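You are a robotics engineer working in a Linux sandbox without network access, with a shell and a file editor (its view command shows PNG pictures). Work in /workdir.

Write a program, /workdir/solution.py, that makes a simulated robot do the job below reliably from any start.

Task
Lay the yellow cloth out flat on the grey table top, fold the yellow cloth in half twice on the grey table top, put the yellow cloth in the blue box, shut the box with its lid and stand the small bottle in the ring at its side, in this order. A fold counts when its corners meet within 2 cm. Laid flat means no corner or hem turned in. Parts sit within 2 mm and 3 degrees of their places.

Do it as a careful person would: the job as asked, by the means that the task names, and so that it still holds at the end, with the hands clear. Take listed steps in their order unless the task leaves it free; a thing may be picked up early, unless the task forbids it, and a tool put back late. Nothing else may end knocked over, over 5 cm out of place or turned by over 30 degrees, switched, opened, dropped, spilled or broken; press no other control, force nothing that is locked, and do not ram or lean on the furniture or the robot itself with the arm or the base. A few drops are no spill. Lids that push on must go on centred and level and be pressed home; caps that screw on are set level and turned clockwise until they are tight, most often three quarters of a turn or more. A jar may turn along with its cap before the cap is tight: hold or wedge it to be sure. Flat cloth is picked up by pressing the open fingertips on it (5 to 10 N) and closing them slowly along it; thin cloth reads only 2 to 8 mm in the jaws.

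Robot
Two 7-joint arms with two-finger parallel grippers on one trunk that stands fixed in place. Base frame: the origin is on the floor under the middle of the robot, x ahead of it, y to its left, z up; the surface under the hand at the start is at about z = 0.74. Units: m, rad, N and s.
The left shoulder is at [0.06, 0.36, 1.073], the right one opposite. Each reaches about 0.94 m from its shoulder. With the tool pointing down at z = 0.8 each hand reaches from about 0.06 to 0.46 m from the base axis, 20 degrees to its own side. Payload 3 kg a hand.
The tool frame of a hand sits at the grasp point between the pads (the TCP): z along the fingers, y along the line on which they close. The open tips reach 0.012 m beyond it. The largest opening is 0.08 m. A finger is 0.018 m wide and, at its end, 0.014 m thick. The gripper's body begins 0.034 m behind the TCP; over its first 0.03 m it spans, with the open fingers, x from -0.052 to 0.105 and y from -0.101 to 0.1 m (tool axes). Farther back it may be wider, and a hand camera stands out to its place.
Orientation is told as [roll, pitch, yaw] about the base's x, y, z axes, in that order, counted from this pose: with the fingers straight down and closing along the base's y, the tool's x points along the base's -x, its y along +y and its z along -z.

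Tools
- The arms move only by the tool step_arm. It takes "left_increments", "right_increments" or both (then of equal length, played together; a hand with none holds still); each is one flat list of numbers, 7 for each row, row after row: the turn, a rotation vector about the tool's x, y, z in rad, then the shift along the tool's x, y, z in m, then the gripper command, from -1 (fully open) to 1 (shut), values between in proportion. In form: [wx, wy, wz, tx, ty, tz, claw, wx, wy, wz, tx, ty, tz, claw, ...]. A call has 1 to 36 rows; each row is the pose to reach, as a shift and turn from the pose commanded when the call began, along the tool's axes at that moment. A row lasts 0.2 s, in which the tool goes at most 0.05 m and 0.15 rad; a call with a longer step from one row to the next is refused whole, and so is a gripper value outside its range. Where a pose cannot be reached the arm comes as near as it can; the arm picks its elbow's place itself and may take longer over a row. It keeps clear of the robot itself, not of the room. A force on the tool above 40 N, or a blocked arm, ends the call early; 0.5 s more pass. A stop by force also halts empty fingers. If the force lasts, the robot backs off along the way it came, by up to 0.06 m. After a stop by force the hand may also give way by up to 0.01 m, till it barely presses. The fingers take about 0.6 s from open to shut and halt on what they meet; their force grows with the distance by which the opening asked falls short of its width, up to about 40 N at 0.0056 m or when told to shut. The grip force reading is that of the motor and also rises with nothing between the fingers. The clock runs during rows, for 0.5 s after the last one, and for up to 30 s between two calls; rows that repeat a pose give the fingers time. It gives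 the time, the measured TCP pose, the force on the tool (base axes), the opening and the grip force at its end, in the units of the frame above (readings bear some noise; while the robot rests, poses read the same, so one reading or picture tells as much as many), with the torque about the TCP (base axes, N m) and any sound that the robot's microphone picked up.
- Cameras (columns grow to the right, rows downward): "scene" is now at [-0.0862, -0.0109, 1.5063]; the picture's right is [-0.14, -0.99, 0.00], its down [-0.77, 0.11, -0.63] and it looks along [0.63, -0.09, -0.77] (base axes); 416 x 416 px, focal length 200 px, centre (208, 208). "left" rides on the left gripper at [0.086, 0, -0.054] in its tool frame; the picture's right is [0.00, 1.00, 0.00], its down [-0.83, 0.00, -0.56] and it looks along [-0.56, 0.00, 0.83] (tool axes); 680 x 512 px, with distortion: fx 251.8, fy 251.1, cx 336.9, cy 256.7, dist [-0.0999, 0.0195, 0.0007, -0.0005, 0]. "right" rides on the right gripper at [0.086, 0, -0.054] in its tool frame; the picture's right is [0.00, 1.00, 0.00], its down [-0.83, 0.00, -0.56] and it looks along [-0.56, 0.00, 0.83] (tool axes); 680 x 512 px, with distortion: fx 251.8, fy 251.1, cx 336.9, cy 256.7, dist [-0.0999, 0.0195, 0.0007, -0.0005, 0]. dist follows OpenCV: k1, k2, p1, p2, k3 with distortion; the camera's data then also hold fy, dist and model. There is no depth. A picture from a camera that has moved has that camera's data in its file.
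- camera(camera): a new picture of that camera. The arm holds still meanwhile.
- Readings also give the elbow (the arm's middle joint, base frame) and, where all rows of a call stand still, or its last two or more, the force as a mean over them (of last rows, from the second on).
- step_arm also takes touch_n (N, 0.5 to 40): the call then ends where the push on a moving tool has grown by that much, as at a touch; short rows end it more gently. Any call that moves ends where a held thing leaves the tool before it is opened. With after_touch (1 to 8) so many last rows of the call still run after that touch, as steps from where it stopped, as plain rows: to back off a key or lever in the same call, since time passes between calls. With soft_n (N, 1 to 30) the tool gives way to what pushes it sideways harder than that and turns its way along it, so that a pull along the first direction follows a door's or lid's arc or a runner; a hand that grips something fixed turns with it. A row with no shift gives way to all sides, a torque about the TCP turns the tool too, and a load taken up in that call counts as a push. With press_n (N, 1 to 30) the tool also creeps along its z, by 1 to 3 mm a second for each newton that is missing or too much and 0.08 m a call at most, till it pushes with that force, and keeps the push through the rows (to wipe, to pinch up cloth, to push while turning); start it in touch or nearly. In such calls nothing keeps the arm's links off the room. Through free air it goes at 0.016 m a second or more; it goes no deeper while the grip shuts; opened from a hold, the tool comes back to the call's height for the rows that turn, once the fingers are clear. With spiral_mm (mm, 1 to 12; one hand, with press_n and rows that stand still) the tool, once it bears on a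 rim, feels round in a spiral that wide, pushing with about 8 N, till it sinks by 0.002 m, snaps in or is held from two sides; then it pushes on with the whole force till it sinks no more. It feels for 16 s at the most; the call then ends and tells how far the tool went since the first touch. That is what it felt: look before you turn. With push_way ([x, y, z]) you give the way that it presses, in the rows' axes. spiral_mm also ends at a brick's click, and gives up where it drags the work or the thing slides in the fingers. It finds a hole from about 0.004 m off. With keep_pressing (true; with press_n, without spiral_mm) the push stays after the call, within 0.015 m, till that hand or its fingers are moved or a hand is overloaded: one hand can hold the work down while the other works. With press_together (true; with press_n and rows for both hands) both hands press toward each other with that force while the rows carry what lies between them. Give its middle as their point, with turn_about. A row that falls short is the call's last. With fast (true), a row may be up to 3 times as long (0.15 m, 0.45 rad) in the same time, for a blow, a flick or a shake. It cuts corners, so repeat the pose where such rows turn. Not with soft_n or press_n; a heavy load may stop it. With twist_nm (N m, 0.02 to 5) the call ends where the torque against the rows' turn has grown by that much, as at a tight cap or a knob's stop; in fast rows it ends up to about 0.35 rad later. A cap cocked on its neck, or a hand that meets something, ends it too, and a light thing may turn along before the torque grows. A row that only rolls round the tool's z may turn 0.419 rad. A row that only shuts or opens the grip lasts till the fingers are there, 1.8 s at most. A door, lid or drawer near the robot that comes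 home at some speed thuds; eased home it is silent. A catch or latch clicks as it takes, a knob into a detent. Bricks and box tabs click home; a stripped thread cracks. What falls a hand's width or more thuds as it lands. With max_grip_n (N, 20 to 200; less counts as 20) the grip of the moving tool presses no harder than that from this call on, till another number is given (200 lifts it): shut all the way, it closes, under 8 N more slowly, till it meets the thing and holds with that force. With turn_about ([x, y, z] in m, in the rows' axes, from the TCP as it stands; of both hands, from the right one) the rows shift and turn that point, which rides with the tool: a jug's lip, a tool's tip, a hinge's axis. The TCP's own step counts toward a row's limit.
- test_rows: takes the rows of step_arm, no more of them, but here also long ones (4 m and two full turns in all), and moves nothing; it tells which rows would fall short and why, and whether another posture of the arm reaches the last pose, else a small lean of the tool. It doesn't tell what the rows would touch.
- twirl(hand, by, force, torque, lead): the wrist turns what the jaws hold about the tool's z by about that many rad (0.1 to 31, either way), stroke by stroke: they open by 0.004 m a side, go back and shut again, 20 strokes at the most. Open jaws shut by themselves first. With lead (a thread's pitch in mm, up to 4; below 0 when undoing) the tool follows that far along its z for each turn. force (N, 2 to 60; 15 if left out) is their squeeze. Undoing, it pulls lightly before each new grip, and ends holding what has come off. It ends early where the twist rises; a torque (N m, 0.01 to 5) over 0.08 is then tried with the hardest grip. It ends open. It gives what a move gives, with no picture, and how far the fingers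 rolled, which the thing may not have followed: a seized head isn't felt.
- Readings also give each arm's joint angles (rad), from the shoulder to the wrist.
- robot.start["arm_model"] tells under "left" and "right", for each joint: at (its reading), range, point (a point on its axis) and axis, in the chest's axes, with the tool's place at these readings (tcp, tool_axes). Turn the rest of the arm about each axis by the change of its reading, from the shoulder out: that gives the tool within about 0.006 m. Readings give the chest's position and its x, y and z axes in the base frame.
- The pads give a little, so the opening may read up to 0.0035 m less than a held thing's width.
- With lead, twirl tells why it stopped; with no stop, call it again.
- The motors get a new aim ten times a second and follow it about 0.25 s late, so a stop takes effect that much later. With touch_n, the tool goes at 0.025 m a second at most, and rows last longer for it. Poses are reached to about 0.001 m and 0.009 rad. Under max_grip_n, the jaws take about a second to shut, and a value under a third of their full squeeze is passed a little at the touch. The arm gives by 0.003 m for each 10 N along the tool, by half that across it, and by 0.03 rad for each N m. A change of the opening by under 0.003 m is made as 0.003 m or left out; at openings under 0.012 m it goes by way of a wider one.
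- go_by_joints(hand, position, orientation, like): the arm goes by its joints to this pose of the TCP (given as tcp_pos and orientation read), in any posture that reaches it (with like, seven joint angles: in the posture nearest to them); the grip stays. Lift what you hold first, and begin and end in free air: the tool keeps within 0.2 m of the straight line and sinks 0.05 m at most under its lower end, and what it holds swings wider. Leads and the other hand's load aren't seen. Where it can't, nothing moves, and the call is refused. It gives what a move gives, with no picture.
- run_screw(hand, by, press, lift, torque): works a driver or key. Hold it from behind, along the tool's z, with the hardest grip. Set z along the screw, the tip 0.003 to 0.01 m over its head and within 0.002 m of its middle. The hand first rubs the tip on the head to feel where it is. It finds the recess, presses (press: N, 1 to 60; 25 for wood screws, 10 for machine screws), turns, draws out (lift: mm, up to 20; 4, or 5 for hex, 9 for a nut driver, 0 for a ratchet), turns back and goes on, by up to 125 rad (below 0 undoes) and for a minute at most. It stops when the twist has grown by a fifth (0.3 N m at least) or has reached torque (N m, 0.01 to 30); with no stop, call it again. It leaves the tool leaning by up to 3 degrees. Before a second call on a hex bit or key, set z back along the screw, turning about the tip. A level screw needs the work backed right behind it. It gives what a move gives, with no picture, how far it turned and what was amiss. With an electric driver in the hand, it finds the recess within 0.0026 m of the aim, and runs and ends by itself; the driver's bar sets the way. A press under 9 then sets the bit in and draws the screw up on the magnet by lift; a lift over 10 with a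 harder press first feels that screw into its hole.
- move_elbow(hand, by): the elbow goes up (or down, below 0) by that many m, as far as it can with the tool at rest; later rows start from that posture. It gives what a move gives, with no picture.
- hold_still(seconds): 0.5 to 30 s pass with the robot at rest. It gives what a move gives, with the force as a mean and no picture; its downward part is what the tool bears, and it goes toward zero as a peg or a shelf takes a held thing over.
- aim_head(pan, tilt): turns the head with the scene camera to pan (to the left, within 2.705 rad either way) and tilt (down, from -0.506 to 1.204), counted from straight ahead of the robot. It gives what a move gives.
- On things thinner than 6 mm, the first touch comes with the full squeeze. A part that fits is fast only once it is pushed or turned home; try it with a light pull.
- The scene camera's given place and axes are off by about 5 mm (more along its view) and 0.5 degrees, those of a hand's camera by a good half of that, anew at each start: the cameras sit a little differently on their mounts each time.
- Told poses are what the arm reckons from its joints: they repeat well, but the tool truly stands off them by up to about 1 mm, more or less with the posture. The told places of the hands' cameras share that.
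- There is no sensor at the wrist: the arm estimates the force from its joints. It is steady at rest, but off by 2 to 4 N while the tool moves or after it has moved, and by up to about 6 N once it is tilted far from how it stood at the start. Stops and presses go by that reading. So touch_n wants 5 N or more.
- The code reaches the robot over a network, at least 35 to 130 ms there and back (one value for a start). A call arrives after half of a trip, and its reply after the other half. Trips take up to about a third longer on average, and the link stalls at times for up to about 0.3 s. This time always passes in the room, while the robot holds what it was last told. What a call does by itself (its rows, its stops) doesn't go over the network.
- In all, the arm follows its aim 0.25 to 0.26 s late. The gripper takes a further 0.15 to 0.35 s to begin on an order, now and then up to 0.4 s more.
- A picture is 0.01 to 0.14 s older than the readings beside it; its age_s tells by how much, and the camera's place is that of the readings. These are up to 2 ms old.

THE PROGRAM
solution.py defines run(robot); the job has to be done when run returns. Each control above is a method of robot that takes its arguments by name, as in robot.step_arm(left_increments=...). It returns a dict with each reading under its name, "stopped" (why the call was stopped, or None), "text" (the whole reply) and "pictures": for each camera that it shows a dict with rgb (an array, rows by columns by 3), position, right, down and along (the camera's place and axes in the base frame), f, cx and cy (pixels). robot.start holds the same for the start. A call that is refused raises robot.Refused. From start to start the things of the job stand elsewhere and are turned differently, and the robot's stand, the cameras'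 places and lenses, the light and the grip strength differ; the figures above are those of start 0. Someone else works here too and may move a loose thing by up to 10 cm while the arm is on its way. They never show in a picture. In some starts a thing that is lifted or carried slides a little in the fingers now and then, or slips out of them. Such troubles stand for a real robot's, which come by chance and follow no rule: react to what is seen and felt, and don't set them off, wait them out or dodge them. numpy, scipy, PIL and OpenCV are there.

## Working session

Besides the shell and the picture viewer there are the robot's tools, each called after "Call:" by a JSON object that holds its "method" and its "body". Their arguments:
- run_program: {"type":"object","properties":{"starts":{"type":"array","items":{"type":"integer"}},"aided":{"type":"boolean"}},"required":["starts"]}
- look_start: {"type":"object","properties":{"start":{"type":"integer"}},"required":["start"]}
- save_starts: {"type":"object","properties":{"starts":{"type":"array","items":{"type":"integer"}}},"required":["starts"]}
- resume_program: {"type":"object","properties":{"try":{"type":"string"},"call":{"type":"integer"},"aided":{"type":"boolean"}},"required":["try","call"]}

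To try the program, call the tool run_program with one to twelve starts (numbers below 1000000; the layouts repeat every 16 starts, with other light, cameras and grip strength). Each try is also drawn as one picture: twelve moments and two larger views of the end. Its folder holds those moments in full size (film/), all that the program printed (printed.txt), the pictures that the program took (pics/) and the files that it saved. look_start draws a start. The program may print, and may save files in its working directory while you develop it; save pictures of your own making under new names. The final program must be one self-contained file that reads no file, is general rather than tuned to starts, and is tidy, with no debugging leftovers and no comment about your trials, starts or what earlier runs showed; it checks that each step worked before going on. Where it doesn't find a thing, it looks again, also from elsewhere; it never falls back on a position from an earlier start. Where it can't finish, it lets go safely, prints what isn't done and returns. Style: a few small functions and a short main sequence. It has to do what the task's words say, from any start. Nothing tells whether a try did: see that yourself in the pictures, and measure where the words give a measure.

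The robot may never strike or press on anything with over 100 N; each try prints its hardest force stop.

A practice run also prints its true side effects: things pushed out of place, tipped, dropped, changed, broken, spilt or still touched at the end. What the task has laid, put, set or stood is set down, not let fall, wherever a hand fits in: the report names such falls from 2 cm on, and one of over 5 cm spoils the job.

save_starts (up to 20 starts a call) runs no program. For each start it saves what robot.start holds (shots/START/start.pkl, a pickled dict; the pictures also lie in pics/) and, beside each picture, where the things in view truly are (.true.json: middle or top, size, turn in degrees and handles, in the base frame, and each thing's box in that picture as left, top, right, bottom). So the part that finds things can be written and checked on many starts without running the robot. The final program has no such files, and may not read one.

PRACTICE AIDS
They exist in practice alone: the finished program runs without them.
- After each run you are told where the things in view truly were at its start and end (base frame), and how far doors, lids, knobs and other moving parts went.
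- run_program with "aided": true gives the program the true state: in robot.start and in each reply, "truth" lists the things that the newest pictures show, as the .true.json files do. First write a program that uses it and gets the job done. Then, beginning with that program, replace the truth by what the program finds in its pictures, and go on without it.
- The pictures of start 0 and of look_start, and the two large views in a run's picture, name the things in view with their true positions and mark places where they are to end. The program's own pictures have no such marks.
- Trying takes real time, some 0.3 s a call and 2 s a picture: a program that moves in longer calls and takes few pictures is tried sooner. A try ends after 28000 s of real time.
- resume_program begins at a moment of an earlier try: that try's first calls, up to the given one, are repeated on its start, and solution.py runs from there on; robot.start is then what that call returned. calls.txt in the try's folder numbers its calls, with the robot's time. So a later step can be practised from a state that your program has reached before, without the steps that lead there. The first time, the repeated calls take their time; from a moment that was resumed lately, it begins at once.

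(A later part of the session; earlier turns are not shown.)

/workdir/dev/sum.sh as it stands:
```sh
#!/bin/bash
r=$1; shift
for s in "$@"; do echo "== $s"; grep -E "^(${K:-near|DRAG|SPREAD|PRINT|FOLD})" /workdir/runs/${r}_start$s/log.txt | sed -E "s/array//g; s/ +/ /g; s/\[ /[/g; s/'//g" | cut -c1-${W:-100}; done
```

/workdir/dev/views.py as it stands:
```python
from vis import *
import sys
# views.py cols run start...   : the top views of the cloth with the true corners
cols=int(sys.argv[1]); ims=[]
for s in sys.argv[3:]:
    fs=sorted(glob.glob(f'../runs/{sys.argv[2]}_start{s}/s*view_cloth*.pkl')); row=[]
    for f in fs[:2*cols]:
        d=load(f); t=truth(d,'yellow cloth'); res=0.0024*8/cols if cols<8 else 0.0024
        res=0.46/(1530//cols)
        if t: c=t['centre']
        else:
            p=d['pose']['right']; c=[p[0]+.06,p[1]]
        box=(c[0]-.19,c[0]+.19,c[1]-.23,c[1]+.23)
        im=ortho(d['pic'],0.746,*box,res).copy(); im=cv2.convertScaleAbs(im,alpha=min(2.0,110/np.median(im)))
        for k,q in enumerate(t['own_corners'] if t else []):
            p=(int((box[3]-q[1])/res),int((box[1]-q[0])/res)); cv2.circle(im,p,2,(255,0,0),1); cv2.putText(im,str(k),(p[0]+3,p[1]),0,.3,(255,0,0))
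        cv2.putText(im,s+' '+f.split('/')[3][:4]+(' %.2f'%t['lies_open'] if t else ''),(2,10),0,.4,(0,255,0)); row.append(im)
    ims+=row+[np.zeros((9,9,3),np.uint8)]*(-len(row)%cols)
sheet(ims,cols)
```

Call:
{"method": "run_program", "body": {"starts": [0,2,5,7,13,14], "aided": true}}

```text
start 0: the program ran to its end; ended at 311 s after 141 calls; force stops 0; side effects: none; picture: runs/015_start0/film.png
truly, at the start (base frame, m): yellow cloth middle [0.488, -0.413, 0.758], its own corners [[0.465, -0.422, 0.743], [0.411, -0.499, 0.762], [0.557, -0.521, 0.744], [0.579, -0.337, 0.743]], 39% lying open; grey table top top [0.597, -0.203, 0.74], turned 90.0 degrees; cloth box top [0.375, -0.664, 0.744], turned -115.0 degrees; blue box middle [0.367, -0.68, 0.762], turned -115.0 degrees; blue lid middle [0.745, -0.683, 0.757], turned -16.0 degrees; small bottle middle [0.562, -0.783, 0.787], turned 96.0 degrees; folded orange t-shirt middle [0.449, -0.165, 0.771], turned -89.0 degrees; folded orange t-shirt middle [0.452, -0.16, 0.75], turned -91.0 degrees; orange t-shirt middle [0.474, 0.234, 0.766], its own corners (two of the hem, then the upper outer ends) [[0.492, 0.227, 0.741], [0.458, 0.285, 0.741], [0.436, 0.321, 0.745], [0.54, 0.161, 0.741]], the middle of its top edge [0.474, 0.349, 0.741], 24% lying open
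truly, at the end (base frame, m): yellow cloth middle [0.649, -0.075, 0.75], its own corners [[0.625, -0.065, 0.743], [0.655, 0.112, 0.748], [0.774, -0.124, 0.755], [0.673, -0.248, 0.753]], 66% lying open; grey table top top [0.597, -0.203, 0.74], turned 90.0 degrees; blue box middle [0.367, -0.68, 0.762], turned -115.0 degrees; blue lid middle [0.745, -0.683, 0.757], turned -16.0 degrees; small bottle middle [0.562, -0.783, 0.787], turned 96.0 degrees; orange t-shirt middle [0.474, 0.234, 0.766], its own corners (two of the hem, then the upper outer ends) [[0.492, 0.227, 0.741], [0.458, 0.285, 0.741], [0.436, 0.321, 0.745], [0.54, 0.161, 0.741]], the middle of its top edge [0.474, 0.349, 0.741], 24% lying open; folded orange t-shirt middle [0.452, -0.16, 0.75], turned -91.0 degrees; folded orange t-shirt middle [0.449, -0.165, 0.771], turned -89.0 degrees
Cloth: the pinch caught no cloth
Cloth: the pinch caught no cloth
the cloth would not lie as it should

start 2: the program ran to its end; ended at 323 s after 137 calls; force stops 0; side effects: none; picture: runs/015_start2/film.png
truly, at the start (base frame, m): yellow cloth middle [0.575, -0.395, 0.758], its own corners [[0.554, -0.398, 0.743], [0.521, -0.511, 0.746], [0.656, -0.467, 0.744], [0.679, -0.354, 0.743]], 37% lying open; grey table top top [0.647, -0.153, 0.74], turned 90.0 degrees; cloth box top [0.423, -0.613, 0.744], turned -88.0 degrees; blue box middle [0.423, -0.631, 0.762], turned -88.0 degrees; blue lid middle [0.817, -0.675, 0.757], turned 21.0 degrees; small bottle middle [0.567, -0.757, 0.787], turned 131.0 degrees; folded orange t-shirt middle [0.499, -0.115, 0.771], turned -89.0 degrees; folded orange t-shirt middle [0.502, -0.11, 0.75], turned -91.0 degrees; orange t-shirt middle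 [0.524, 0.284, 0.766], its own corners (two of the hem, then the upper outer ends) [[0.542, 0.277, 0.741], [0.508, 0.335, 0.741], [0.486, 0.371, 0.745], [0.59, 0.211, 0.741]], the middle of its top edge [0.524, 0.399, 0.741], 24% lying open
truly, at the end (base frame, m): yellow cloth middle [0.808, -0.114, 0.755], its own corners [[0.633, -0.125, 0.744], [0.87, -0.026, 0.743], [0.792, -0.092, 0.743], [0.888, -0.165, 0.757]], 36% lying open; grey table top top [0.647, -0.153, 0.74], turned 90.0 degrees; cloth box top [0.423, -0.613, 0.744], turned -88.0 degrees; blue box middle [0.423, -0.631, 0.762], turned -88.0 degrees; blue lid middle [0.817, -0.675, 0.757], turned 21.0 degrees; small bottle middle [0.567, -0.757, 0.787], turned 131.0 degrees; orange t-shirt middle [0.524, 0.284, 0.766], its own corners (two of the hem, then the upper outer ends) [[0.542, 0.277, 0.741], [0.508, 0.335, 0.741], [0.486, 0.371, 0.745], [0.59, 0.211, 0.741]], the middle of its top edge [0.524, 0.399, 0.741], 24% lying open; folded orange t-shirt middle [0.499, -0.115, 0.771], turned -89.0 degrees; folded orange t-shirt middle [0.502, -0.11, 0.75], turned -91.0 degrees
Cloth: stopped in row 1 (left hand): the held thing left the tool
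Cloth: stopped in row 1 (left hand): the held thing left the tool
Cloth: stopped in row 1 (right hand): the held thing left the tool
the cloth would not lie as it should

start 5: the program ran to its end; ended at 325 s after 147 calls; force stops 0; side effects: none; picture: runs/015_start5/film.png
truly, at the start (base frame, m): yellow cloth middle [0.549, -0.379, 0.756], its own corners [[0.525, -0.385, 0.742], [0.553, -0.503, 0.746], [0.616, -0.476, 0.744], [0.629, -0.308, 0.743]], 40% lying open; grey table top top [0.647, -0.153, 0.74], turned 90.0 degrees; cloth box top [0.404, -0.668, 0.744], turned -94.0 degrees; blue box middle [0.403, -0.686, 0.762], turned -94.0 degrees; blue lid middle [0.726, -0.623, 0.757], turned 92.0 degrees; small bottle middle [0.581, -0.8, 0.787], turned 46.0 degrees; folded orange t-shirt middle [0.499, -0.115, 0.771], turned -89.0 degrees; folded orange t-shirt middle [0.502, -0.11, 0.75], turned -91.0 degrees; orange t-shirt middle [0.524, 0.284, 0.766], its own corners (two of the hem, then the upper outer ends) [[0.542, 0.277, 0.741], [0.508, 0.335, 0.741], [0.486, 0.371, 0.745], [0.59, 0.211, 0.741]], the middle of its top edge [0.524, 0.399, 0.741], 24% lying open
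truly, at the end (base frame, m): yellow cloth middle [0.793, -0.01, 0.746], its own corners [[0.858, 0.137, 0.751], [0.653, 0.114, 0.745], [0.68, -0.161, 0.743], [0.87, -0.135, 0.749]], 83% lying open; grey table top top [0.647, -0.153, 0.74], turned 90.0 degrees; blue box middle [0.403, -0.686, 0.762], turned -94.0 degrees; blue lid middle [0.726, -0.623, 0.757], turned 92.0 degrees; small bottle middle [0.581, -0.8, 0.787], turned 46.0 degrees; orange t-shirt middle [0.524, 0.284, 0.766], its own corners (two of the hem, then the upper outer ends) [[0.542, 0.277, 0.741], [0.508, 0.335, 0.741], [0.486, 0.371, 0.745], [0.59, 0.211, 0.741]], the middle of its top edge [0.524, 0.399, 0.741], 24% lying open; folded orange t-shirt middle [0.502, -0.11, 0.75], turned -91.0 degrees; folded orange t-shirt middle [0.499, -0.115, 0.771], turned -89.0 degrees
Cloth: stopped in row 1 (right hand): the held thing left the tool
Cloth: stopped in row 7 (left hand): the held thing left the tool
the cloth would not lie as it should

start 7: the program ran to its end; ended at 326 s after 141 calls; force stops 0; side effects: none; picture: runs/015_start7/film.png
truly, at the start (base frame, m): yellow cloth middle [0.542, -0.427, 0.755], its own corners [[0.513, -0.442, 0.743], [0.546, -0.55, 0.745], [0.654, -0.518, 0.743], [0.613, -0.342, 0.743]], 46% lying open; grey table top top [0.597, -0.203, 0.74], turned 90.0 degrees; cloth box top [0.365, -0.699, 0.744], turned -85.0 degrees; blue box middle [0.367, -0.717, 0.762], turned -85.0 degrees; blue lid middle [0.641, -0.644, 0.757], turned -12.0 degrees; small bottle middle [0.575, -0.817, 0.787], turned 84.0 degrees; folded orange t-shirt middle [0.449, -0.165, 0.771], turned -89.0 degrees; folded orange t-shirt middle [0.452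, -0.16, 0.75], turned -91.0 degrees; orange t-shirt middle [0.474, 0.234, 0.766], its own corners (two of the hem, then the upper outer ends) [[0.492, 0.227, 0.741], [0.458, 0.285, 0.741], [0.436, 0.321, 0.745], [0.54, 0.161, 0.741]], the middle of its top edge [0.474, 0.349, 0.741], 24% lying open
truly, at the end (base frame, m): yellow cloth middle [0.774, -0.017, 0.748], its own corners [[0.721, -0.189, 0.743], [0.875, -0.119, 0.744], [0.827, 0.149, 0.745], [0.629, 0.072, 0.751]], 71% lying open; grey table top top [0.597, -0.203, 0.74], turned 90.0 degrees; blue box middle [0.367, -0.717, 0.762], turned -85.0 degrees; blue lid middle [0.641, -0.644, 0.757], turned -12.0 degrees; small bottle middle [0.575, -0.817, 0.787], turned 84.0 degrees; orange t-shirt middle [0.474, 0.234, 0.766], its own corners (two of the hem, then the upper outer ends) [[0.492, 0.227, 0.741], [0.458, 0.285, 0.741], [0.436, 0.321, 0.745], [0.54, 0.161, 0.741]], the middle of its top edge [0.474, 0.349, 0.741], 24% lying open; folded orange t-shirt middle [0.441, -0.165, 0.771], turned -87.0 degrees; folded orange t-shirt middle [0.443, -0.16, 0.75], turned -89.0 degrees
Cloth: the pinch caught no cloth
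Cloth: stopped in row 1 (left hand): the held thing left the tool
the cloth would not lie as it should

start 13: the program ran to its end; ended at 320 s after 147 calls; force stops 0; side effects: none; picture: runs/015_start13/film.png
truly, at the start (base frame, m): yellow cloth middle [0.457, -0.388, 0.756], its own corners [[0.441, -0.403, 0.743], [0.465, -0.511, 0.744], [0.531, -0.479, 0.743], [0.537, -0.308, 0.743]], 41% lying open; grey table top top [0.597, -0.153, 0.74], turned 90.0 degrees; cloth box top [0.417, -0.704, 0.744], turned -89.0 degrees; blue box middle [0.417, -0.723, 0.762], turned -89.0 degrees; blue lid middle [0.752, -0.613, 0.757], turned 141.0 degrees; small bottle middle [0.625, -0.805, 0.787], turned 152.0 degrees; folded orange t-shirt middle [0.449, -0.115, 0.771], turned -89.0 degrees; folded orange t-shirt middle [0.452, -0.11, 0.75], turned -91.0 degrees
truly, at the end (base frame, m): yellow cloth middle [0.684, -0.002, 0.747], its own corners [[0.745, -0.14, 0.743], [0.746, 0.137, 0.745], [0.694, 0.13, 0.764], [0.746, -0.14, 0.753]], 51% lying open; grey table top top [0.597, -0.153, 0.74], turned 90.0 degrees; blue box middle [0.417, -0.723, 0.762], turned -89.0 degrees; blue lid middle [0.752, -0.613, 0.757], turned 141.0 degrees; folded orange t-shirt middle [0.449, -0.115, 0.771], turned -89.0 degrees; folded orange t-shirt middle [0.452, -0.11, 0.75], turned -91.0 degrees; orange t-shirt middle [0.474, 0.284, 0.766], its own corners (two of the hem, then the upper outer ends) [[0.492, 0.277, 0.741], [0.458, 0.335, 0.741], [0.436, 0.371, 0.745], [0.54, 0.211, 0.741]], the middle of its top edge [0.474, 0.399, 0.741], 24% lying open
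Cloth: the pinch caught no cloth
Cloth: stopped in row 1 (right hand): the held thing left the tool
Cloth: stopped in row 14 (left hand): the held thing left the tool
the cloth would not lie as it should

start 14: the program ran to its end; ended at 316 s after 137 calls; force stops 0; side effects: none; picture: runs/015_start14/film.png
truly, at the start (base frame, m): yellow cloth middle [0.523, -0.395, 0.755], its own corners [[0.494, -0.409, 0.743], [0.527, -0.517, 0.745], [0.635, -0.485, 0.743], [0.595, -0.309, 0.743]], 45% lying open; grey table top top [0.597, -0.153, 0.74], turned 90.0 degrees; cloth box top [0.42, -0.621, 0.744], turned -91.0 degrees; blue box middle [0.419, -0.639, 0.762], turned -91.0 degrees; blue lid middle [0.683, -0.688, 0.757], turned 95.0 degrees; small bottle middle [0.43, -0.821, 0.787], turned 77.0 degrees; folded orange t-shirt middle [0.449, -0.115, 0.771], turned -89.0 degrees; folded orange t-shirt middle [0.452, -0.111, 0.75], turned -91.0 degrees; orange t-shirt middle [0.474, 0.284, 0.766], its own corners (two of the hem, then the upper outer ends) [[0.492, 0.276, 0.741], [0.458, 0.335, 0.741], [0.436, 0.371, 0.745], [0.54, 0.211, 0.741]], the middle of its top edge [0.474, 0.399, 0.741], 24% lying open
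truly, at the end (base frame, m): yellow cloth middle [0.742, -0.085, 0.758], its own corners [[0.685, -0.142, 0.748], [0.702, -0.172, 0.758], [0.838, -0.01, 0.743], [0.73, -0.116, 0.743]], 32% lying open; grey table top top [0.597, -0.153, 0.74], turned 90.0 degrees; cloth box top [0.42, -0.621, 0.744], turned -91.0 degrees; blue box middle [0.419, -0.639, 0.762], turned -91.0 degrees; blue lid middle [0.683, -0.688, 0.757], turned 95.0 degrees; small bottle middle [0.43, -0.821, 0.787], turned 77.0 degrees; orange t-shirt middle [0.474, 0.284, 0.766], its own corners (two of the hem, then the upper outer ends) [[0.492, 0.276, 0.741], [0.458, 0.335, 0.741], [0.436, 0.371, 0.745], [0.54, 0.211, 0.741]], the middle of its top edge [0.474, 0.399, 0.741], 24% lying open; folded orange t-shirt middle [0.449, -0.115, 0.771], turned -89.0 degrees; folded orange t-shirt middle [0.452, -0.111, 0.75], turned -91.0 degrees
Cloth: stopped in row 1 (right hand): the held thing left the tool
Cloth: stopped in row 2 (right hand): the held thing left the tool
Cloth: stopped in row 2 (left hand): the held thing left the tool
Cloth: stopped in row 2 (left hand): the held thing left the tool
Cloth: stopped in row 5 (left hand): the held thing left the tool
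the cloth would not lie as it should
```

```bash
cd /workdir/dev && W=62 ./sum.sh 015 0 2 5 7 13 14 | sed 's/PRINT Cloth: //; s/stopped in //' | tr '\n' '|' | sed 's/==/\n==/g'; python views.py 8 015 0 2 5 7 13 14
```

```text
== 0|near 0.5700000000000001 {name: grey table top, top: [0.597, -0|the pinch caught no cloth|DRAG right 1 0.286 [0.5474 -0.3239 0.756 -0.5168 0. -0. ] 1.05|the pinch caught no cloth|SPREAD False 1 False 0.253 0.295 0.177|SPREAD False 1 True 0.232 0.237 0.255|SPREAD True 1 True 0.244 0.248 0.231|FOLD {left: ([0.593, 0.134]), right: ([0.593, -0.136])} {left:|DRAG right 1 0.36 [0.6435 -0.1331 0.756 -0.8899 0. -0. ] -2.46|PRINT the cloth would not lie as it should|
== 2|near 0.614 {name: grey table top, top: [0.647, -0.153, 0.74], |DRAG right 1 0.345 [0.637 -0.4335 0.756 1.0223 -0. -0. ] -0.54|SPREAD False 1 True 0.292 0.333 0.186|DRAG right 1 0.348 [0.732 -0.016 0.756 1.6534 0. -0. ] -3.0589|row 1 (left hand): the held thing left|row 1 (left hand): the held thing left|SPREAD False 2 False 0.243 0.286 0.216|SPREAD True 1 True 0.246 0.255 0.36|row 1 (right hand): the held thing lef|PRINT the cloth would not lie as it should|
== 5|near 0.618 {name: grey table top, top: [0.647, -0.153, 0.74], |row 1 (right hand): the held thing lef|DRAG right 1 0.33 [0.5407 -0.4841 0.756 0.1276 -0. -0. ] -1.44|row 7 (left hand): the held thing left|DRAG right 2 0.243 [0.7304 -0.0228 0.756 0.381 0. -0. ] 1.9518|SPREAD False 1 True 0.22 0.241 0.15|SPREAD True 1 True 0.249 0.249 0.225|SPREAD True 1 True 0.247 0.249 0.225|SPREAD True 2 True 0.248 0.249 0.219|PRINT the cloth would not lie as it should|
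== 7|near 0.5680000000000001 {name: grey table top, top: [0.597, -0|DRAG right 1 0.29 [0.5983 -0.3307 0.756 -0.455 0. -0. ] 1.1157|the pinch caught no cloth|SPREAD False 1 False 0.27 0.312 0.159|SPREAD True 1 True 0.245 0.246 0.243|FOLD {left: ([0.591, 0.139]), right: ([0.588, -0.134])} {left:|DRAG right 1 0.253 [0.643 0.1099 0.756 0.7103 0. -0. ] 2.28110|row 1 (left hand): the held thing left|SPREAD False 1 True 0.222 0.259 0.228|PRINT the cloth would not lie as it should|
== 13|near 0.5680000000000001 {name: grey table top, top: [0.597, -0|the pinch caught no cloth|row 1 (right hand): the held thing lef|DRAG right 1 0.339 [0.522 -0.4579 0.756 0.7259 -0. -0. ] -0.84|SPREAD False 1 False 0.237 0.279 0.225|row 14 (left hand): the held thing lef|SPREAD True 1 True 0.25 0.248 0.225|SPREAD True 2 True 0.248 0.246 0.216|SPREAD True 1 True 0.248 0.245 0.225|FOLD {left: ([0.592, 0.136]), right: ([0.588, -0.135])} {left:|PRINT the cloth would not lie as it should|
== 14|near 0.5700000000000001 {name: grey table top, top: [0.597, -0|row 1 (right hand): the held thing lef|DRAG right 1 0.265 [0.5657 -0.2941 0.756 -0.2696 0. -0. ] 1.30|row 2 (right hand): the held thing lef|DRAG right 1 0.301 [0.7381 -0.019 0.756 0.8796 0. -0. ] -0.691|row 2 (left hand): the held thing left|row 2 (left hand): the held thing left|SPREAD False 2 False 0.28 0.322 0.147|SPREAD True 1 True 0.237 0.25 0.243|row 5 (left hand): the held thing left|PRINT the cloth would not lie as it should|
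```

View /tmp/m.png

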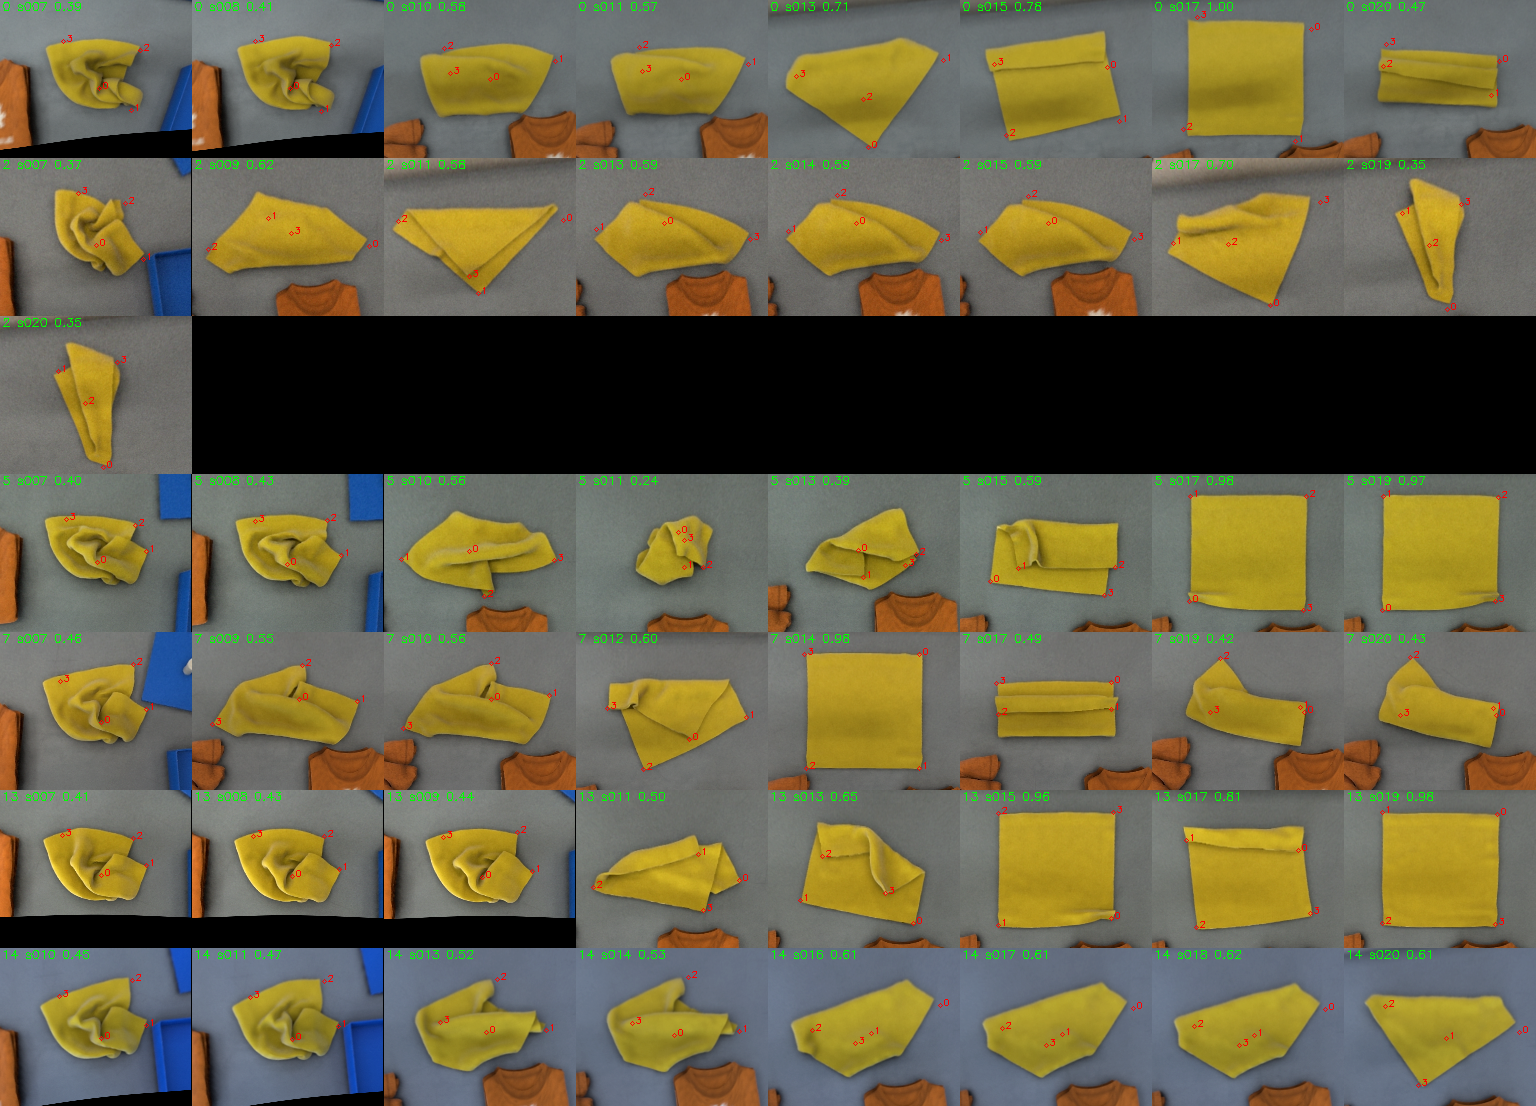

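```bash
cd /workdir && ls && cat build.sh && cat src/a_core.py
```

```text
build.sh
dev
pics
runs
shots
solution.py
src
start0
#!/bin/bash
cd /workdir; cat src/[a-f]_*.py src/z_debug.py "$@" > solution.py; (cd /tmp; python -c "
import sys; sys.path.insert(0,'/workdir'); import solution")
"""Lay the yellow cloth flat, fold it twice, box it, shut the box and stand the bottle in the ring.

A pose is [x, y, z, yaw, lean about x, lean about y], with the jaws' gap as an optional seventh number.
"""
import cv2
import numpy as np
from scipy.optimize import least_squares
from scipy.spatial.transform import Rotation

PI = np.pi
SIDE = {"left": 1, "right": -1}
OTHER = {"left": "right", "right": "left"}
DOWN = np.diag([-1.0, 1.0, -1.0])
TABLE = 0.74
CLOTH, LAYER = 0.272, 0.0044
ROOM, GAP = 0.375, 0.035
BOX, BOX_RIM = 0.186, 0.785
LID_ON_TABLE, LID_ON_BOX, KNOB_Z, KNOB = 0.749, 0.788, 0.767, 0.028
RING_PLACE, RING_RADIUS, RING_RIM = np.array([0.111, -0.055]), 0.0197, 0.771
CAP_Z, BOTTLE = 0.818, 0.029


class Failed(Exception):
    """A step did not work out."""


# ---------------------------------------------------------------- geometry

def wrap(angle, period=2 * PI):
    return (angle + period / 2) % period - period / 2


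def unit(angle):
    return np.array([np.cos(angle), np.sin(angle)])


def bearing(vector):
    return np.arctan2(vector[1], vector[0])


def norm(vectors):
    return np.linalg.norm(vectors, axis=-1)


def axes(pose):
    lean, yaw = Rotation.from_rotvec([pose[4], pose[5], 0]), Rotation.from_euler("z", pose[3])
    return (lean * yaw).as_matrix() @ DOWN


def outward(hand, xy):
    """The level vector from a hand's shoulder to a point."""
    return np.asarray(xy[:2]) - [0.06, 0.36 * SIDE[hand]]


def lean_needed(hand, xy, z):
    """How far the tool has to tilt away from the shoulder to reach a point, or toward it to keep the elbow in front."""
    t = np.arange(-15, 51) / 50
    out = norm(outward(hand, xy)) - 0.21 * np.sin(t) - 0.088 * np.cos(t)
    up = z - 1.073 + 0.21 * np.cos(t) - 0.088 * np.sin(t)
    return t[np.argmin(np.maximum(np.hypot(out, up), 0.705) - np.minimum(out, 0.36) + abs(t) / 1000)]


def aim(hand, xy, z, yaw, gap=None, lean=None, toward=None):
    """The pose at a point, its fingers tilted toward a bearing (by default as the reach demands)."""
    lean = lean_needed(hand, xy, z) if lean is None else lean
    toward = bearing(outward(hand, xy)) if toward is None else toward
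    return np.r_[xy[:2], z, yaw, lean * unit(toward - PI / 2), [] if gap is None else gap]


def in_range(hand, xy, yaw):
    """The equal of a yaw that the wrist can turn to."""
    mid = bearing(outward(hand, xy)) - SIDE[hand] * PI / 4
    return mid + wrap(yaw - mid)


def raised(pose, height):
    return np.r_[pose[:2], pose[2] + height, pose[3:]]


def spun(vectors, angle):
    return vectors @ np.array([unit(angle), unit(angle + PI / 2)])


def pose_of(place, frame, near):
    """The pose of a tool frame, with the yaw that lies nearest to a given one."""
    turn = Rotation.from_matrix(frame @ DOWN)
    up = turn.apply([0, 0, 1])
    lean = np.array([-up[1], up[0], 0]) / np.sinc(np.arccos(min(up[2], 1)) / PI)
    yaw = (Rotation.from_rotvec(-lean) * turn).as_rotvec()[2]
    return np.r_[place, near + wrap(yaw - near), lean[:2]]


# ---------------------------------------------------------------- the arms

class Rig:
    def __init__(self, robot):
        self.robot = robot
        self.state = dict(robot.start)
        self.gap = {h: 0.0 if self.state[h + "_grip_force"] > 3 else self.width(h) for h in SIDE}
        self.mount = np.zeros(6)

    def width(self, hand):
        return self.state[hand + "_grip_width"]

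    def pose(self, hand):
        place = self.state[hand + "_tcp_pos"]
        frame = Rotation.from_euler("xyz", self.state[hand + "_orientation"]).as_matrix() @ DOWN
        return pose_of(place, frame, bearing(outward(hand, place)) + SIDE[hand] * self.state[hand + "_joint angles"][6])

    def holds(self, hand):
        return self.gap[hand] == 0 and self.width(hand) > 0.0012

    def rows(self, hand, path):
        here = self.pose(hand)
        back = axes(here).T
        return [float(v) for p in path for v in
                (*Rotation.from_matrix(back @ axes(p)).as_rotvec(), *(back @ (p[:3] - here[:3])), 1 - p[6] / 0.04)]

    def play(self, paths, **options):
        """Play rows of poses with gaps. Returns whether a touch ended them; any other early end is a failure."""
        count = len(next(iter(paths.values())))
        for part in np.array_split(np.arange(count), -(-count // 36)):
            rows = {h + "_increments": self.rows(h, [path[i] for i in part]) for h, path in paths.items()}
            self.state.update(self.robot.step_arm(**rows, **options))
            self.gap.update({h: path[part[-1]][6] for h, path in paths.items()})
            stopped = self.state["stopped"]
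            if stopped and "touch_n" in options and "left the tool" not in stopped:
                return True
            if stopped:
                raise Failed(stopped.split(";")[0])
            if "press_n" not in options and max(norm(self.pose(h)[:3] - paths[h][part[-1]][:3]) for h in paths) > 0.025:
                raise Failed("an arm fell short of its aim")
        return False

    def move(self, goals, step=0.04, hold=0, **options):
        """Move each hand in straight legs through its list of poses, the hands in step."""
        at = {h: np.r_[self.pose(h), self.gap[h]] for h in goals}
        paths = {h: [] for h in goals}
        for leg in zip(*goals.values()):
            to = {h: np.r_[p, at[h][len(p):]] for h, p in zip(goals, leg)}
            count = max(max(norm((to[h] - at[h])[:3]) / step, norm((to[h] - at[h])[3:6]) / 0.125) for h in goals)
            for h in goals:
                paths[h] += list(np.linspace(at[h], to[h], int(count + 1.98))[1:])
            at = to
        return self.play({h: path + [at[h]] * (hold if path else 1) for h, path in paths.items()}, **options)

    def go(self, hand, *poses, **options):
        return self.move({hand: poses}, **options)

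    def jaws(self, hands, gap, rows=1, hold=3, **options):
        steps = {h: [*np.linspace(self.gap[h], gap, rows + 1)[1:], *[gap] * hold] for h in hands}
        return self.play({h: [np.r_[self.pose(h), g] for g in steps[h]] for h in hands}, **options)

    def untwist(self, hand):
        """Bring the elbow back above the line from the shoulder to the hand, the tool staying where it is."""
        pose, like = self.pose(hand), np.array(self.state[hand + "_joint angles"])
        if abs(like[2]) > 0.35:
            like[[0, 2, 4]] = -SIDE[hand] * bearing(outward(hand, pose)), 0, 0
            like[6] = SIDE[hand] * (pose[3] - bearing(outward(hand, pose)))
            self.state.update(self.robot.go_by_joints(hand=hand, position=pose[:3].tolist(), like=like.tolist(),
                                                      orientation=self.state[hand + "_orientation"]))

    def travel(self, goals):
        """Take empty hands to their poses by way of a height that clears all things on the table."""
        def high(pose):
            return raised(pose, max(0, 0.9 - pose[2]))
        if any(self.pose(h)[2] < 0.89 for h in goals):
            self.move({h: [high(self.pose(h))] for h in goals})
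        for hand in goals:
            self.untwist(hand)
        self.move({h: [high(pose), pose] for h, pose in goals.items()}, step=0.048)

    def park(self, *hands):
        self.travel({h: aim(h, [0.55, 0.42 * SIDE[h]], 1.05, 0, 0.08) for h in hands})

    def picture(self, camera):
        pic = self.robot.camera(camera=camera)["pictures"][camera]
        pic = {**pic, **{key: np.array(pic[key], float) for key in ("position", "right", "down", "along")}}
        return remounted(pic, self.mount) if camera == "right" else pic
```

```bash
cd /workdir && cat src/b_see.py src/c_find.py
```

```text
# ---------------------------------------------------------------- seeing

def project(pic, points):
    offset = points - pic["position"]
    depth = np.maximum(offset @ pic["along"], 1e-3)
    x, y = offset @ pic["right"] / depth, offset @ pic["down"] / depth
    k1, k2, p1, p2, k3 = pic.get("dist", np.zeros(5))
    r2 = x * x + y * y
    bulge = 1 + r2 * (k1 + r2 * (k2 + r2 * k3))
    u = pic["f"] * (x * bulge + 2 * p1 * x * y + p2 * (r2 + 2 * x * x)) + pic["cx"]
    v = pic.get("fy", pic["f"]) * (y * bulge + p1 * (r2 + 2 * y * y) + 2 * p2 * x * y) + pic["cy"]
    return np.where(r2 < 4, [u, v], -100).astype(np.float32)


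def camera_axes(pic):
    return np.array([pic["right"], pic["down"], pic["along"]])


def remounted(pic, mount):
    """A picture whose camera is shifted and turned a little along its own axes."""
    frame = camera_axes(pic)
    right, down, along = Rotation.from_rotvec(mount[3:]).as_matrix().T @ frame
    return {**pic, "position": pic["position"] + mount[:3] @ frame, "right": right, "down": down, "along": along}


def swung(pic, point, normal):
    """A picture whose camera is swung about a point so that a plane's normal is up, and the way back into space."""
    turn = Rotation.align_vectors([[0, 0, 1]], [normal])[0]
    pic = {**pic, **{key: turn.apply(pic[key]) for key in ("right", "down", "along")},
           "position": point + turn.apply(pic["position"] - point)}
    return pic, lambda xy: point + (xy - point[:2]) @ turn.as_matrix()[:2]


class Plan:
    """A picture redrawn as a map of the level plane at height z, with a mask for each colour."""

    def __init__(self, pic, z, centre=(0.61, -0.175), half=(0.39, 0.775), cell=0.002):
        self.pic, self.z, self.cell = pic, z, cell
        self.origin = np.asarray(centre[:2]) - half
        count = (2 * np.broadcast_to(half, 2) / cell).astype(int)
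        self.xy = self.origin + cell * np.dstack(np.meshgrid(*map(np.arange, count)))
        u, v = project(pic, np.dstack([self.xy, np.full(count[::-1], z)]))
        self.rgb = cv2.remap(cv2.GaussianBlur(pic["rgb"], (0, 0), 0.7), u, v, cv2.INTER_LINEAR)
        hue, colour, light = cv2.split(cv2.cvtColor(self.rgb.astype(np.float32), cv2.COLOR_RGB2HSV))
        self.seen = (u > 2) & (v > 2) & (u < pic["rgb"].shape[1] - 3) & (v < pic["rgb"].shape[0] - 3)
        self.above_fingers = self.seen & (v < pic["cy"] + 0.31 * pic["f"])
        vivid = self.seen & (colour > 0.42) & (light > 18)
        self.yellow = vivid & (hue > 34) & (hue < 75) & (colour > 0.5)
        self.orange = vivid & (hue > 10) & (hue < 34) & (colour > 0.55)
        self.red = vivid & ((hue < 9) | (hue > 335))
        self.blue = vivid & (hue > 200) & (hue < 245)

    def outlines(self, mask, holes=False):
        """The outlines of a mask's patches, or of the holes in them, the largest first."""
        found, family = cv2.findContours(mask.astype(np.uint8), cv2.RETR_CCOMP, cv2.CHAIN_APPROX_NONE)
        found = [c[:, 0] for i, c in enumerate(found) if (family[0, i, 3] >= 0) == holes and len(c) > 8]
        return sorted((self.origin + self.cell * c for c in found), key=area, reverse=True)

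    def cells(self, xy):
        return np.round((np.asarray(xy)[..., :2] - self.origin) / self.cell).astype(np.int32)

    def at(self, mask, xy):
        column, row = np.moveaxis(np.clip(self.cells(xy), 0, np.array(mask.shape[::-1]) - 1), -1, 0)
        return mask[row, column]

    def filled(self, *outlines):
        return cv2.fillPoly(np.zeros(self.seen.shape, np.uint8), [self.cells(o) for o in outlines], 1)

    def depth(self, mask):
        """How far each cell lies inside a mask."""
        return cv2.distanceTransform(np.pad(mask.astype(np.uint8), 1), cv2.DIST_L2, 5)[1:-1, 1:-1] * self.cell


def area(outline):
    return cv2.contourArea(outline.astype(np.float32))


def middle(outline):
    m = cv2.moments((outline - outline[0]).astype(np.float32) * 1000)
    return outline[0] + np.array([m["m10"], m["m01"]]) / max(m["m00"], 1e-6) / 1000


def see_cloth(plan):
    patches = plan.outlines(plan.yellow)
    return middle(patches[0]) if patches and area(patches[0]) > 0.003 else None


def see_laundry(plan):
    """The farthest point of the orange laundry in front of the robot."""
    patches = [patch for patch in plan.outlines(plan.orange & (abs(plan.xy[..., 1]) < 0.35)) if area(patch) > 0.01]
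    return max(np.vstack(patches), key=lambda xy: xy[0]) if patches else None


def see_knob(plan):
    for hole in plan.outlines(plan.blue, holes=True):
        inside = plan.filled(hole) > 0
        width = min(cv2.minAreaRect(hole.astype(np.float32))[1])
        if 0.022 < width < 0.046 and area(hole) < 0.0024 and plan.yellow[inside].mean() < 0.2:
            return middle(hole)
    return None


def see_cap(plan):
    for patch in plan.outlines(plan.red):
        around = norm(plan.xy - middle(patch)) < 0.025
        if 0.00015 < area(patch) < 0.0015 and plan.orange[around].mean() < 0.1:
            return middle(patch)
    return None


def see_box(plan):
    """The middle of the open box: the widest blue patch that has no knob."""
    depth = plan.depth(plan.filled(*plan.outlines(plan.blue | plan.yellow))) * (plan.depth(~plan.blue) < 0.1)
    knob = see_knob(plan)
    if knob is not None:
        depth[norm(plan.xy - knob) < 0.14] = 0
    for _ in range(4):
        spot = plan.xy.reshape(-1, 2)[depth.argmax()]
        around = norm(plan.xy - spot)
        if depth.max() > 0.06 and plan.blue[abs(around - 0.085) < 0.005].mean() > 0.4:
            return spot
        depth[around < 0.1] = 0
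    return None


def blue_edge(pic, z, centre):
    """Points on the edge of the blue patch around a point, as rays along the camera's axes."""
    plan = Plan(pic, z, centre, 0.17, 0.0006)
    edge = np.vstack([o for o in plan.outlines(plan.blue) if area(o) > 0.002] or [np.zeros((0, 2))])[::3]
    edge = edge[plan.at(plan.depth(plan.seen), edge) > 0.002]
    if len(edge) < 100:
        raise Failed("the blue edges are not in view")
    return edge, (np.c_[edge, np.full(len(edge), z)] - pic["position"]) @ camera_axes(pic).T


def fit_square(pics, guess, free):
    """Fit the box's rim or the lid's plate to the blue edges.

    The twelve numbers are the square's pose and the camera's mounting error; free lists those to fit
    besides x, y and yaw. A guess without a yaw counts as rough. Also gives the share of the edge that was seen.
    """
    edges, rays = zip(*(blue_edge(pic, guess[2], guess) for pic in pics))
    numbers = np.r_[guess, np.zeros(12 - len(guess))]
    stages = [(0.002, [0, 1, 3, *free]), (0.0006, [0, 1, 3, *free])]
    if len(guess) == 3:
        steps = np.vstack([edge[6:] - edge[:-6] for edge in edges])
        numbers[3] = np.angle(np.exp(4j * bearing(steps.T)).sum()) / 4
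        stages.insert(0, (0.008, [0, 1, 3]))

    def misfit(values, which):
        numbers[which] = values
        frame, hits = axes(numbers) @ DOWN, []
        for pic, ray in zip(pics, rays):
            pic = remounted(pic, numbers[6:])
            eye = (pic["position"] - numbers[:3]) @ frame
            ray = ray @ camera_axes(pic) @ frame
            hits.append(eye[:2] - ray[:, :2] * eye[2] / ray[:, 2:])
        return np.r_[abs(np.vstack(hits)).max(1) - BOX / 2, numbers[6:] * [0.2, 0.2, 0.2, 0.1, 0.1, 0.1]]

    for scale, which in stages:
        best = least_squares(misfit, numbers[which], args=(which,), loss="cauchy", f_scale=scale, x_scale=0.01).x
        left_over = misfit(best, which)
    return numbers[:6], numbers[6:], (abs(left_over) < 0.0015).sum() * 0.0018 / (4 * BOX * len(pics))


def fit_ring(pics, box):
    """The middle of the ring, on whichever side of the box it is."""
    plans = [Plan(pic, RING_RIM, box, 0.17, 0.0005) for pic in pics]
    probes = RING_PLACE + 0.013 * unit(np.linspace(-1.5, 1, 9)).T
    yaw = max(box[3] + np.arange(4) * PI / 2, key=lambda a: sum(p.at(p.blue, box[:2] + spun(probes, a)).sum() for p in plans))
    guess, arc = box[:2] + spun(RING_PLACE, yaw), []
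    for plan in plans:
        edge = plan.outlines(plan.blue)[0] - guess
        away = guess - plan.pic["position"][:2]
        arc += list(edge[(abs(norm(edge) - RING_RADIUS) < 0.005) & (edge @ away > 0) & (edge @ unit(yaw) > -0.003)])
    if len(arc) < 60:
        raise Failed("the ring is not in view")

    def misfit(shift):
        return np.r_[norm(np.array(arc) - shift) - RING_RADIUS, shift]
    return guess + least_squares(misfit, [0, 0], loss="cauchy", f_scale=0.001, x_scale=0.01).x


# ---------------------------------------------------------------- finding things

STATIONS = [("right", 0.57, -0.55), ("right", 0.62, -0.15), ("right", 0.45, -0.68), ("right", 0.68, -0.68),
            ("right", 0.48, -0.3), ("left", 0.5, 0.3), ("left", 0.62, 0.08)]


def search(rig, name, see, z, stations=STATIONS):
    """Look over the table from one place after another until a thing is seen."""
    for hand, *xy in stations:
        rig.travel({hand: aim(hand, xy, 1.12, 0, 0.08, lean=0.25, toward=PI)})
        spot = see(Plan(rig.picture(hand), z))
        if hand == "left":
            rig.park(hand)
        if spot is not None:
            return spot
    raise Failed(f"the {name} is nowhere to be seen")


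def look_closely(rig, see, point, half=0.15):
    """The right camera's place, and where it sees a thing on the plane that faces it through a point."""
    pic = rig.picture("right")
    facing, into_space = swung(pic, point, pic["position"] - point)
    spot = see(Plan(facing, point[2], point, half, 0.0006))
    if spot is None:
        raise Failed("the thing is no longer where it was seen")
    return pic["position"], into_space(spot)


def locate(rig, see, point, grip_at):
    """A thing's place in space, from two views on either side above the pose that would grip it."""
    total, weighted, rays = np.zeros((3, 3)), np.zeros(3), []
    for shift in (-0.05, 0.05):
        pose = grip_at(point + [0, 0, 0.12])
        pose[:3] += shift * axes(pose)[:, 1]
        rig.travel({"right": pose})
        eye, point = look_closely(rig, see, point)
        across = np.eye(3) - np.outer(point - eye, point - eye) / norm(point - eye) ** 2
        total, weighted, rays = total + across, weighted + across @ eye, rays + [(eye, across)]
    point = np.linalg.solve(total, weighted)
    if max(norm(across @ (point - eye)) for eye, across in rays) > 0.003 or not TABLE < point[2] < 0.88:
        raise Failed("two views of the thing disagree")
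    return point


def measure_box(rig, xy, z):
    """The box's pose and its ring's middle from three views, which also calibrate the right camera."""
    for _ in range(2):
        pics, start = [], bearing(outward("right", xy))
        for turn, height in ((2.2, 0.19), (0.8, 0.14), (-0.6, 0.19)):
            rig.travel({"right": aim("right", xy, z + height, start + turn, 0.08)})
            pics.append(rig.picture("right"))
        box, mount, share = fit_square(pics, np.r_[xy[:2], z], range(6, 12))
        log("box", box, mount, share)
        if share > 0.6 and norm(box[:2] - xy[:2]) < 0.03 and abs(mount[:3]).max() < 0.012:
            rig.mount = rig.mount + mount
            return box, fit_ring([remounted(pic, mount) for pic in pics], box)
        xy = box[:2]
    raise Failed("the box's outline is unclear")
```

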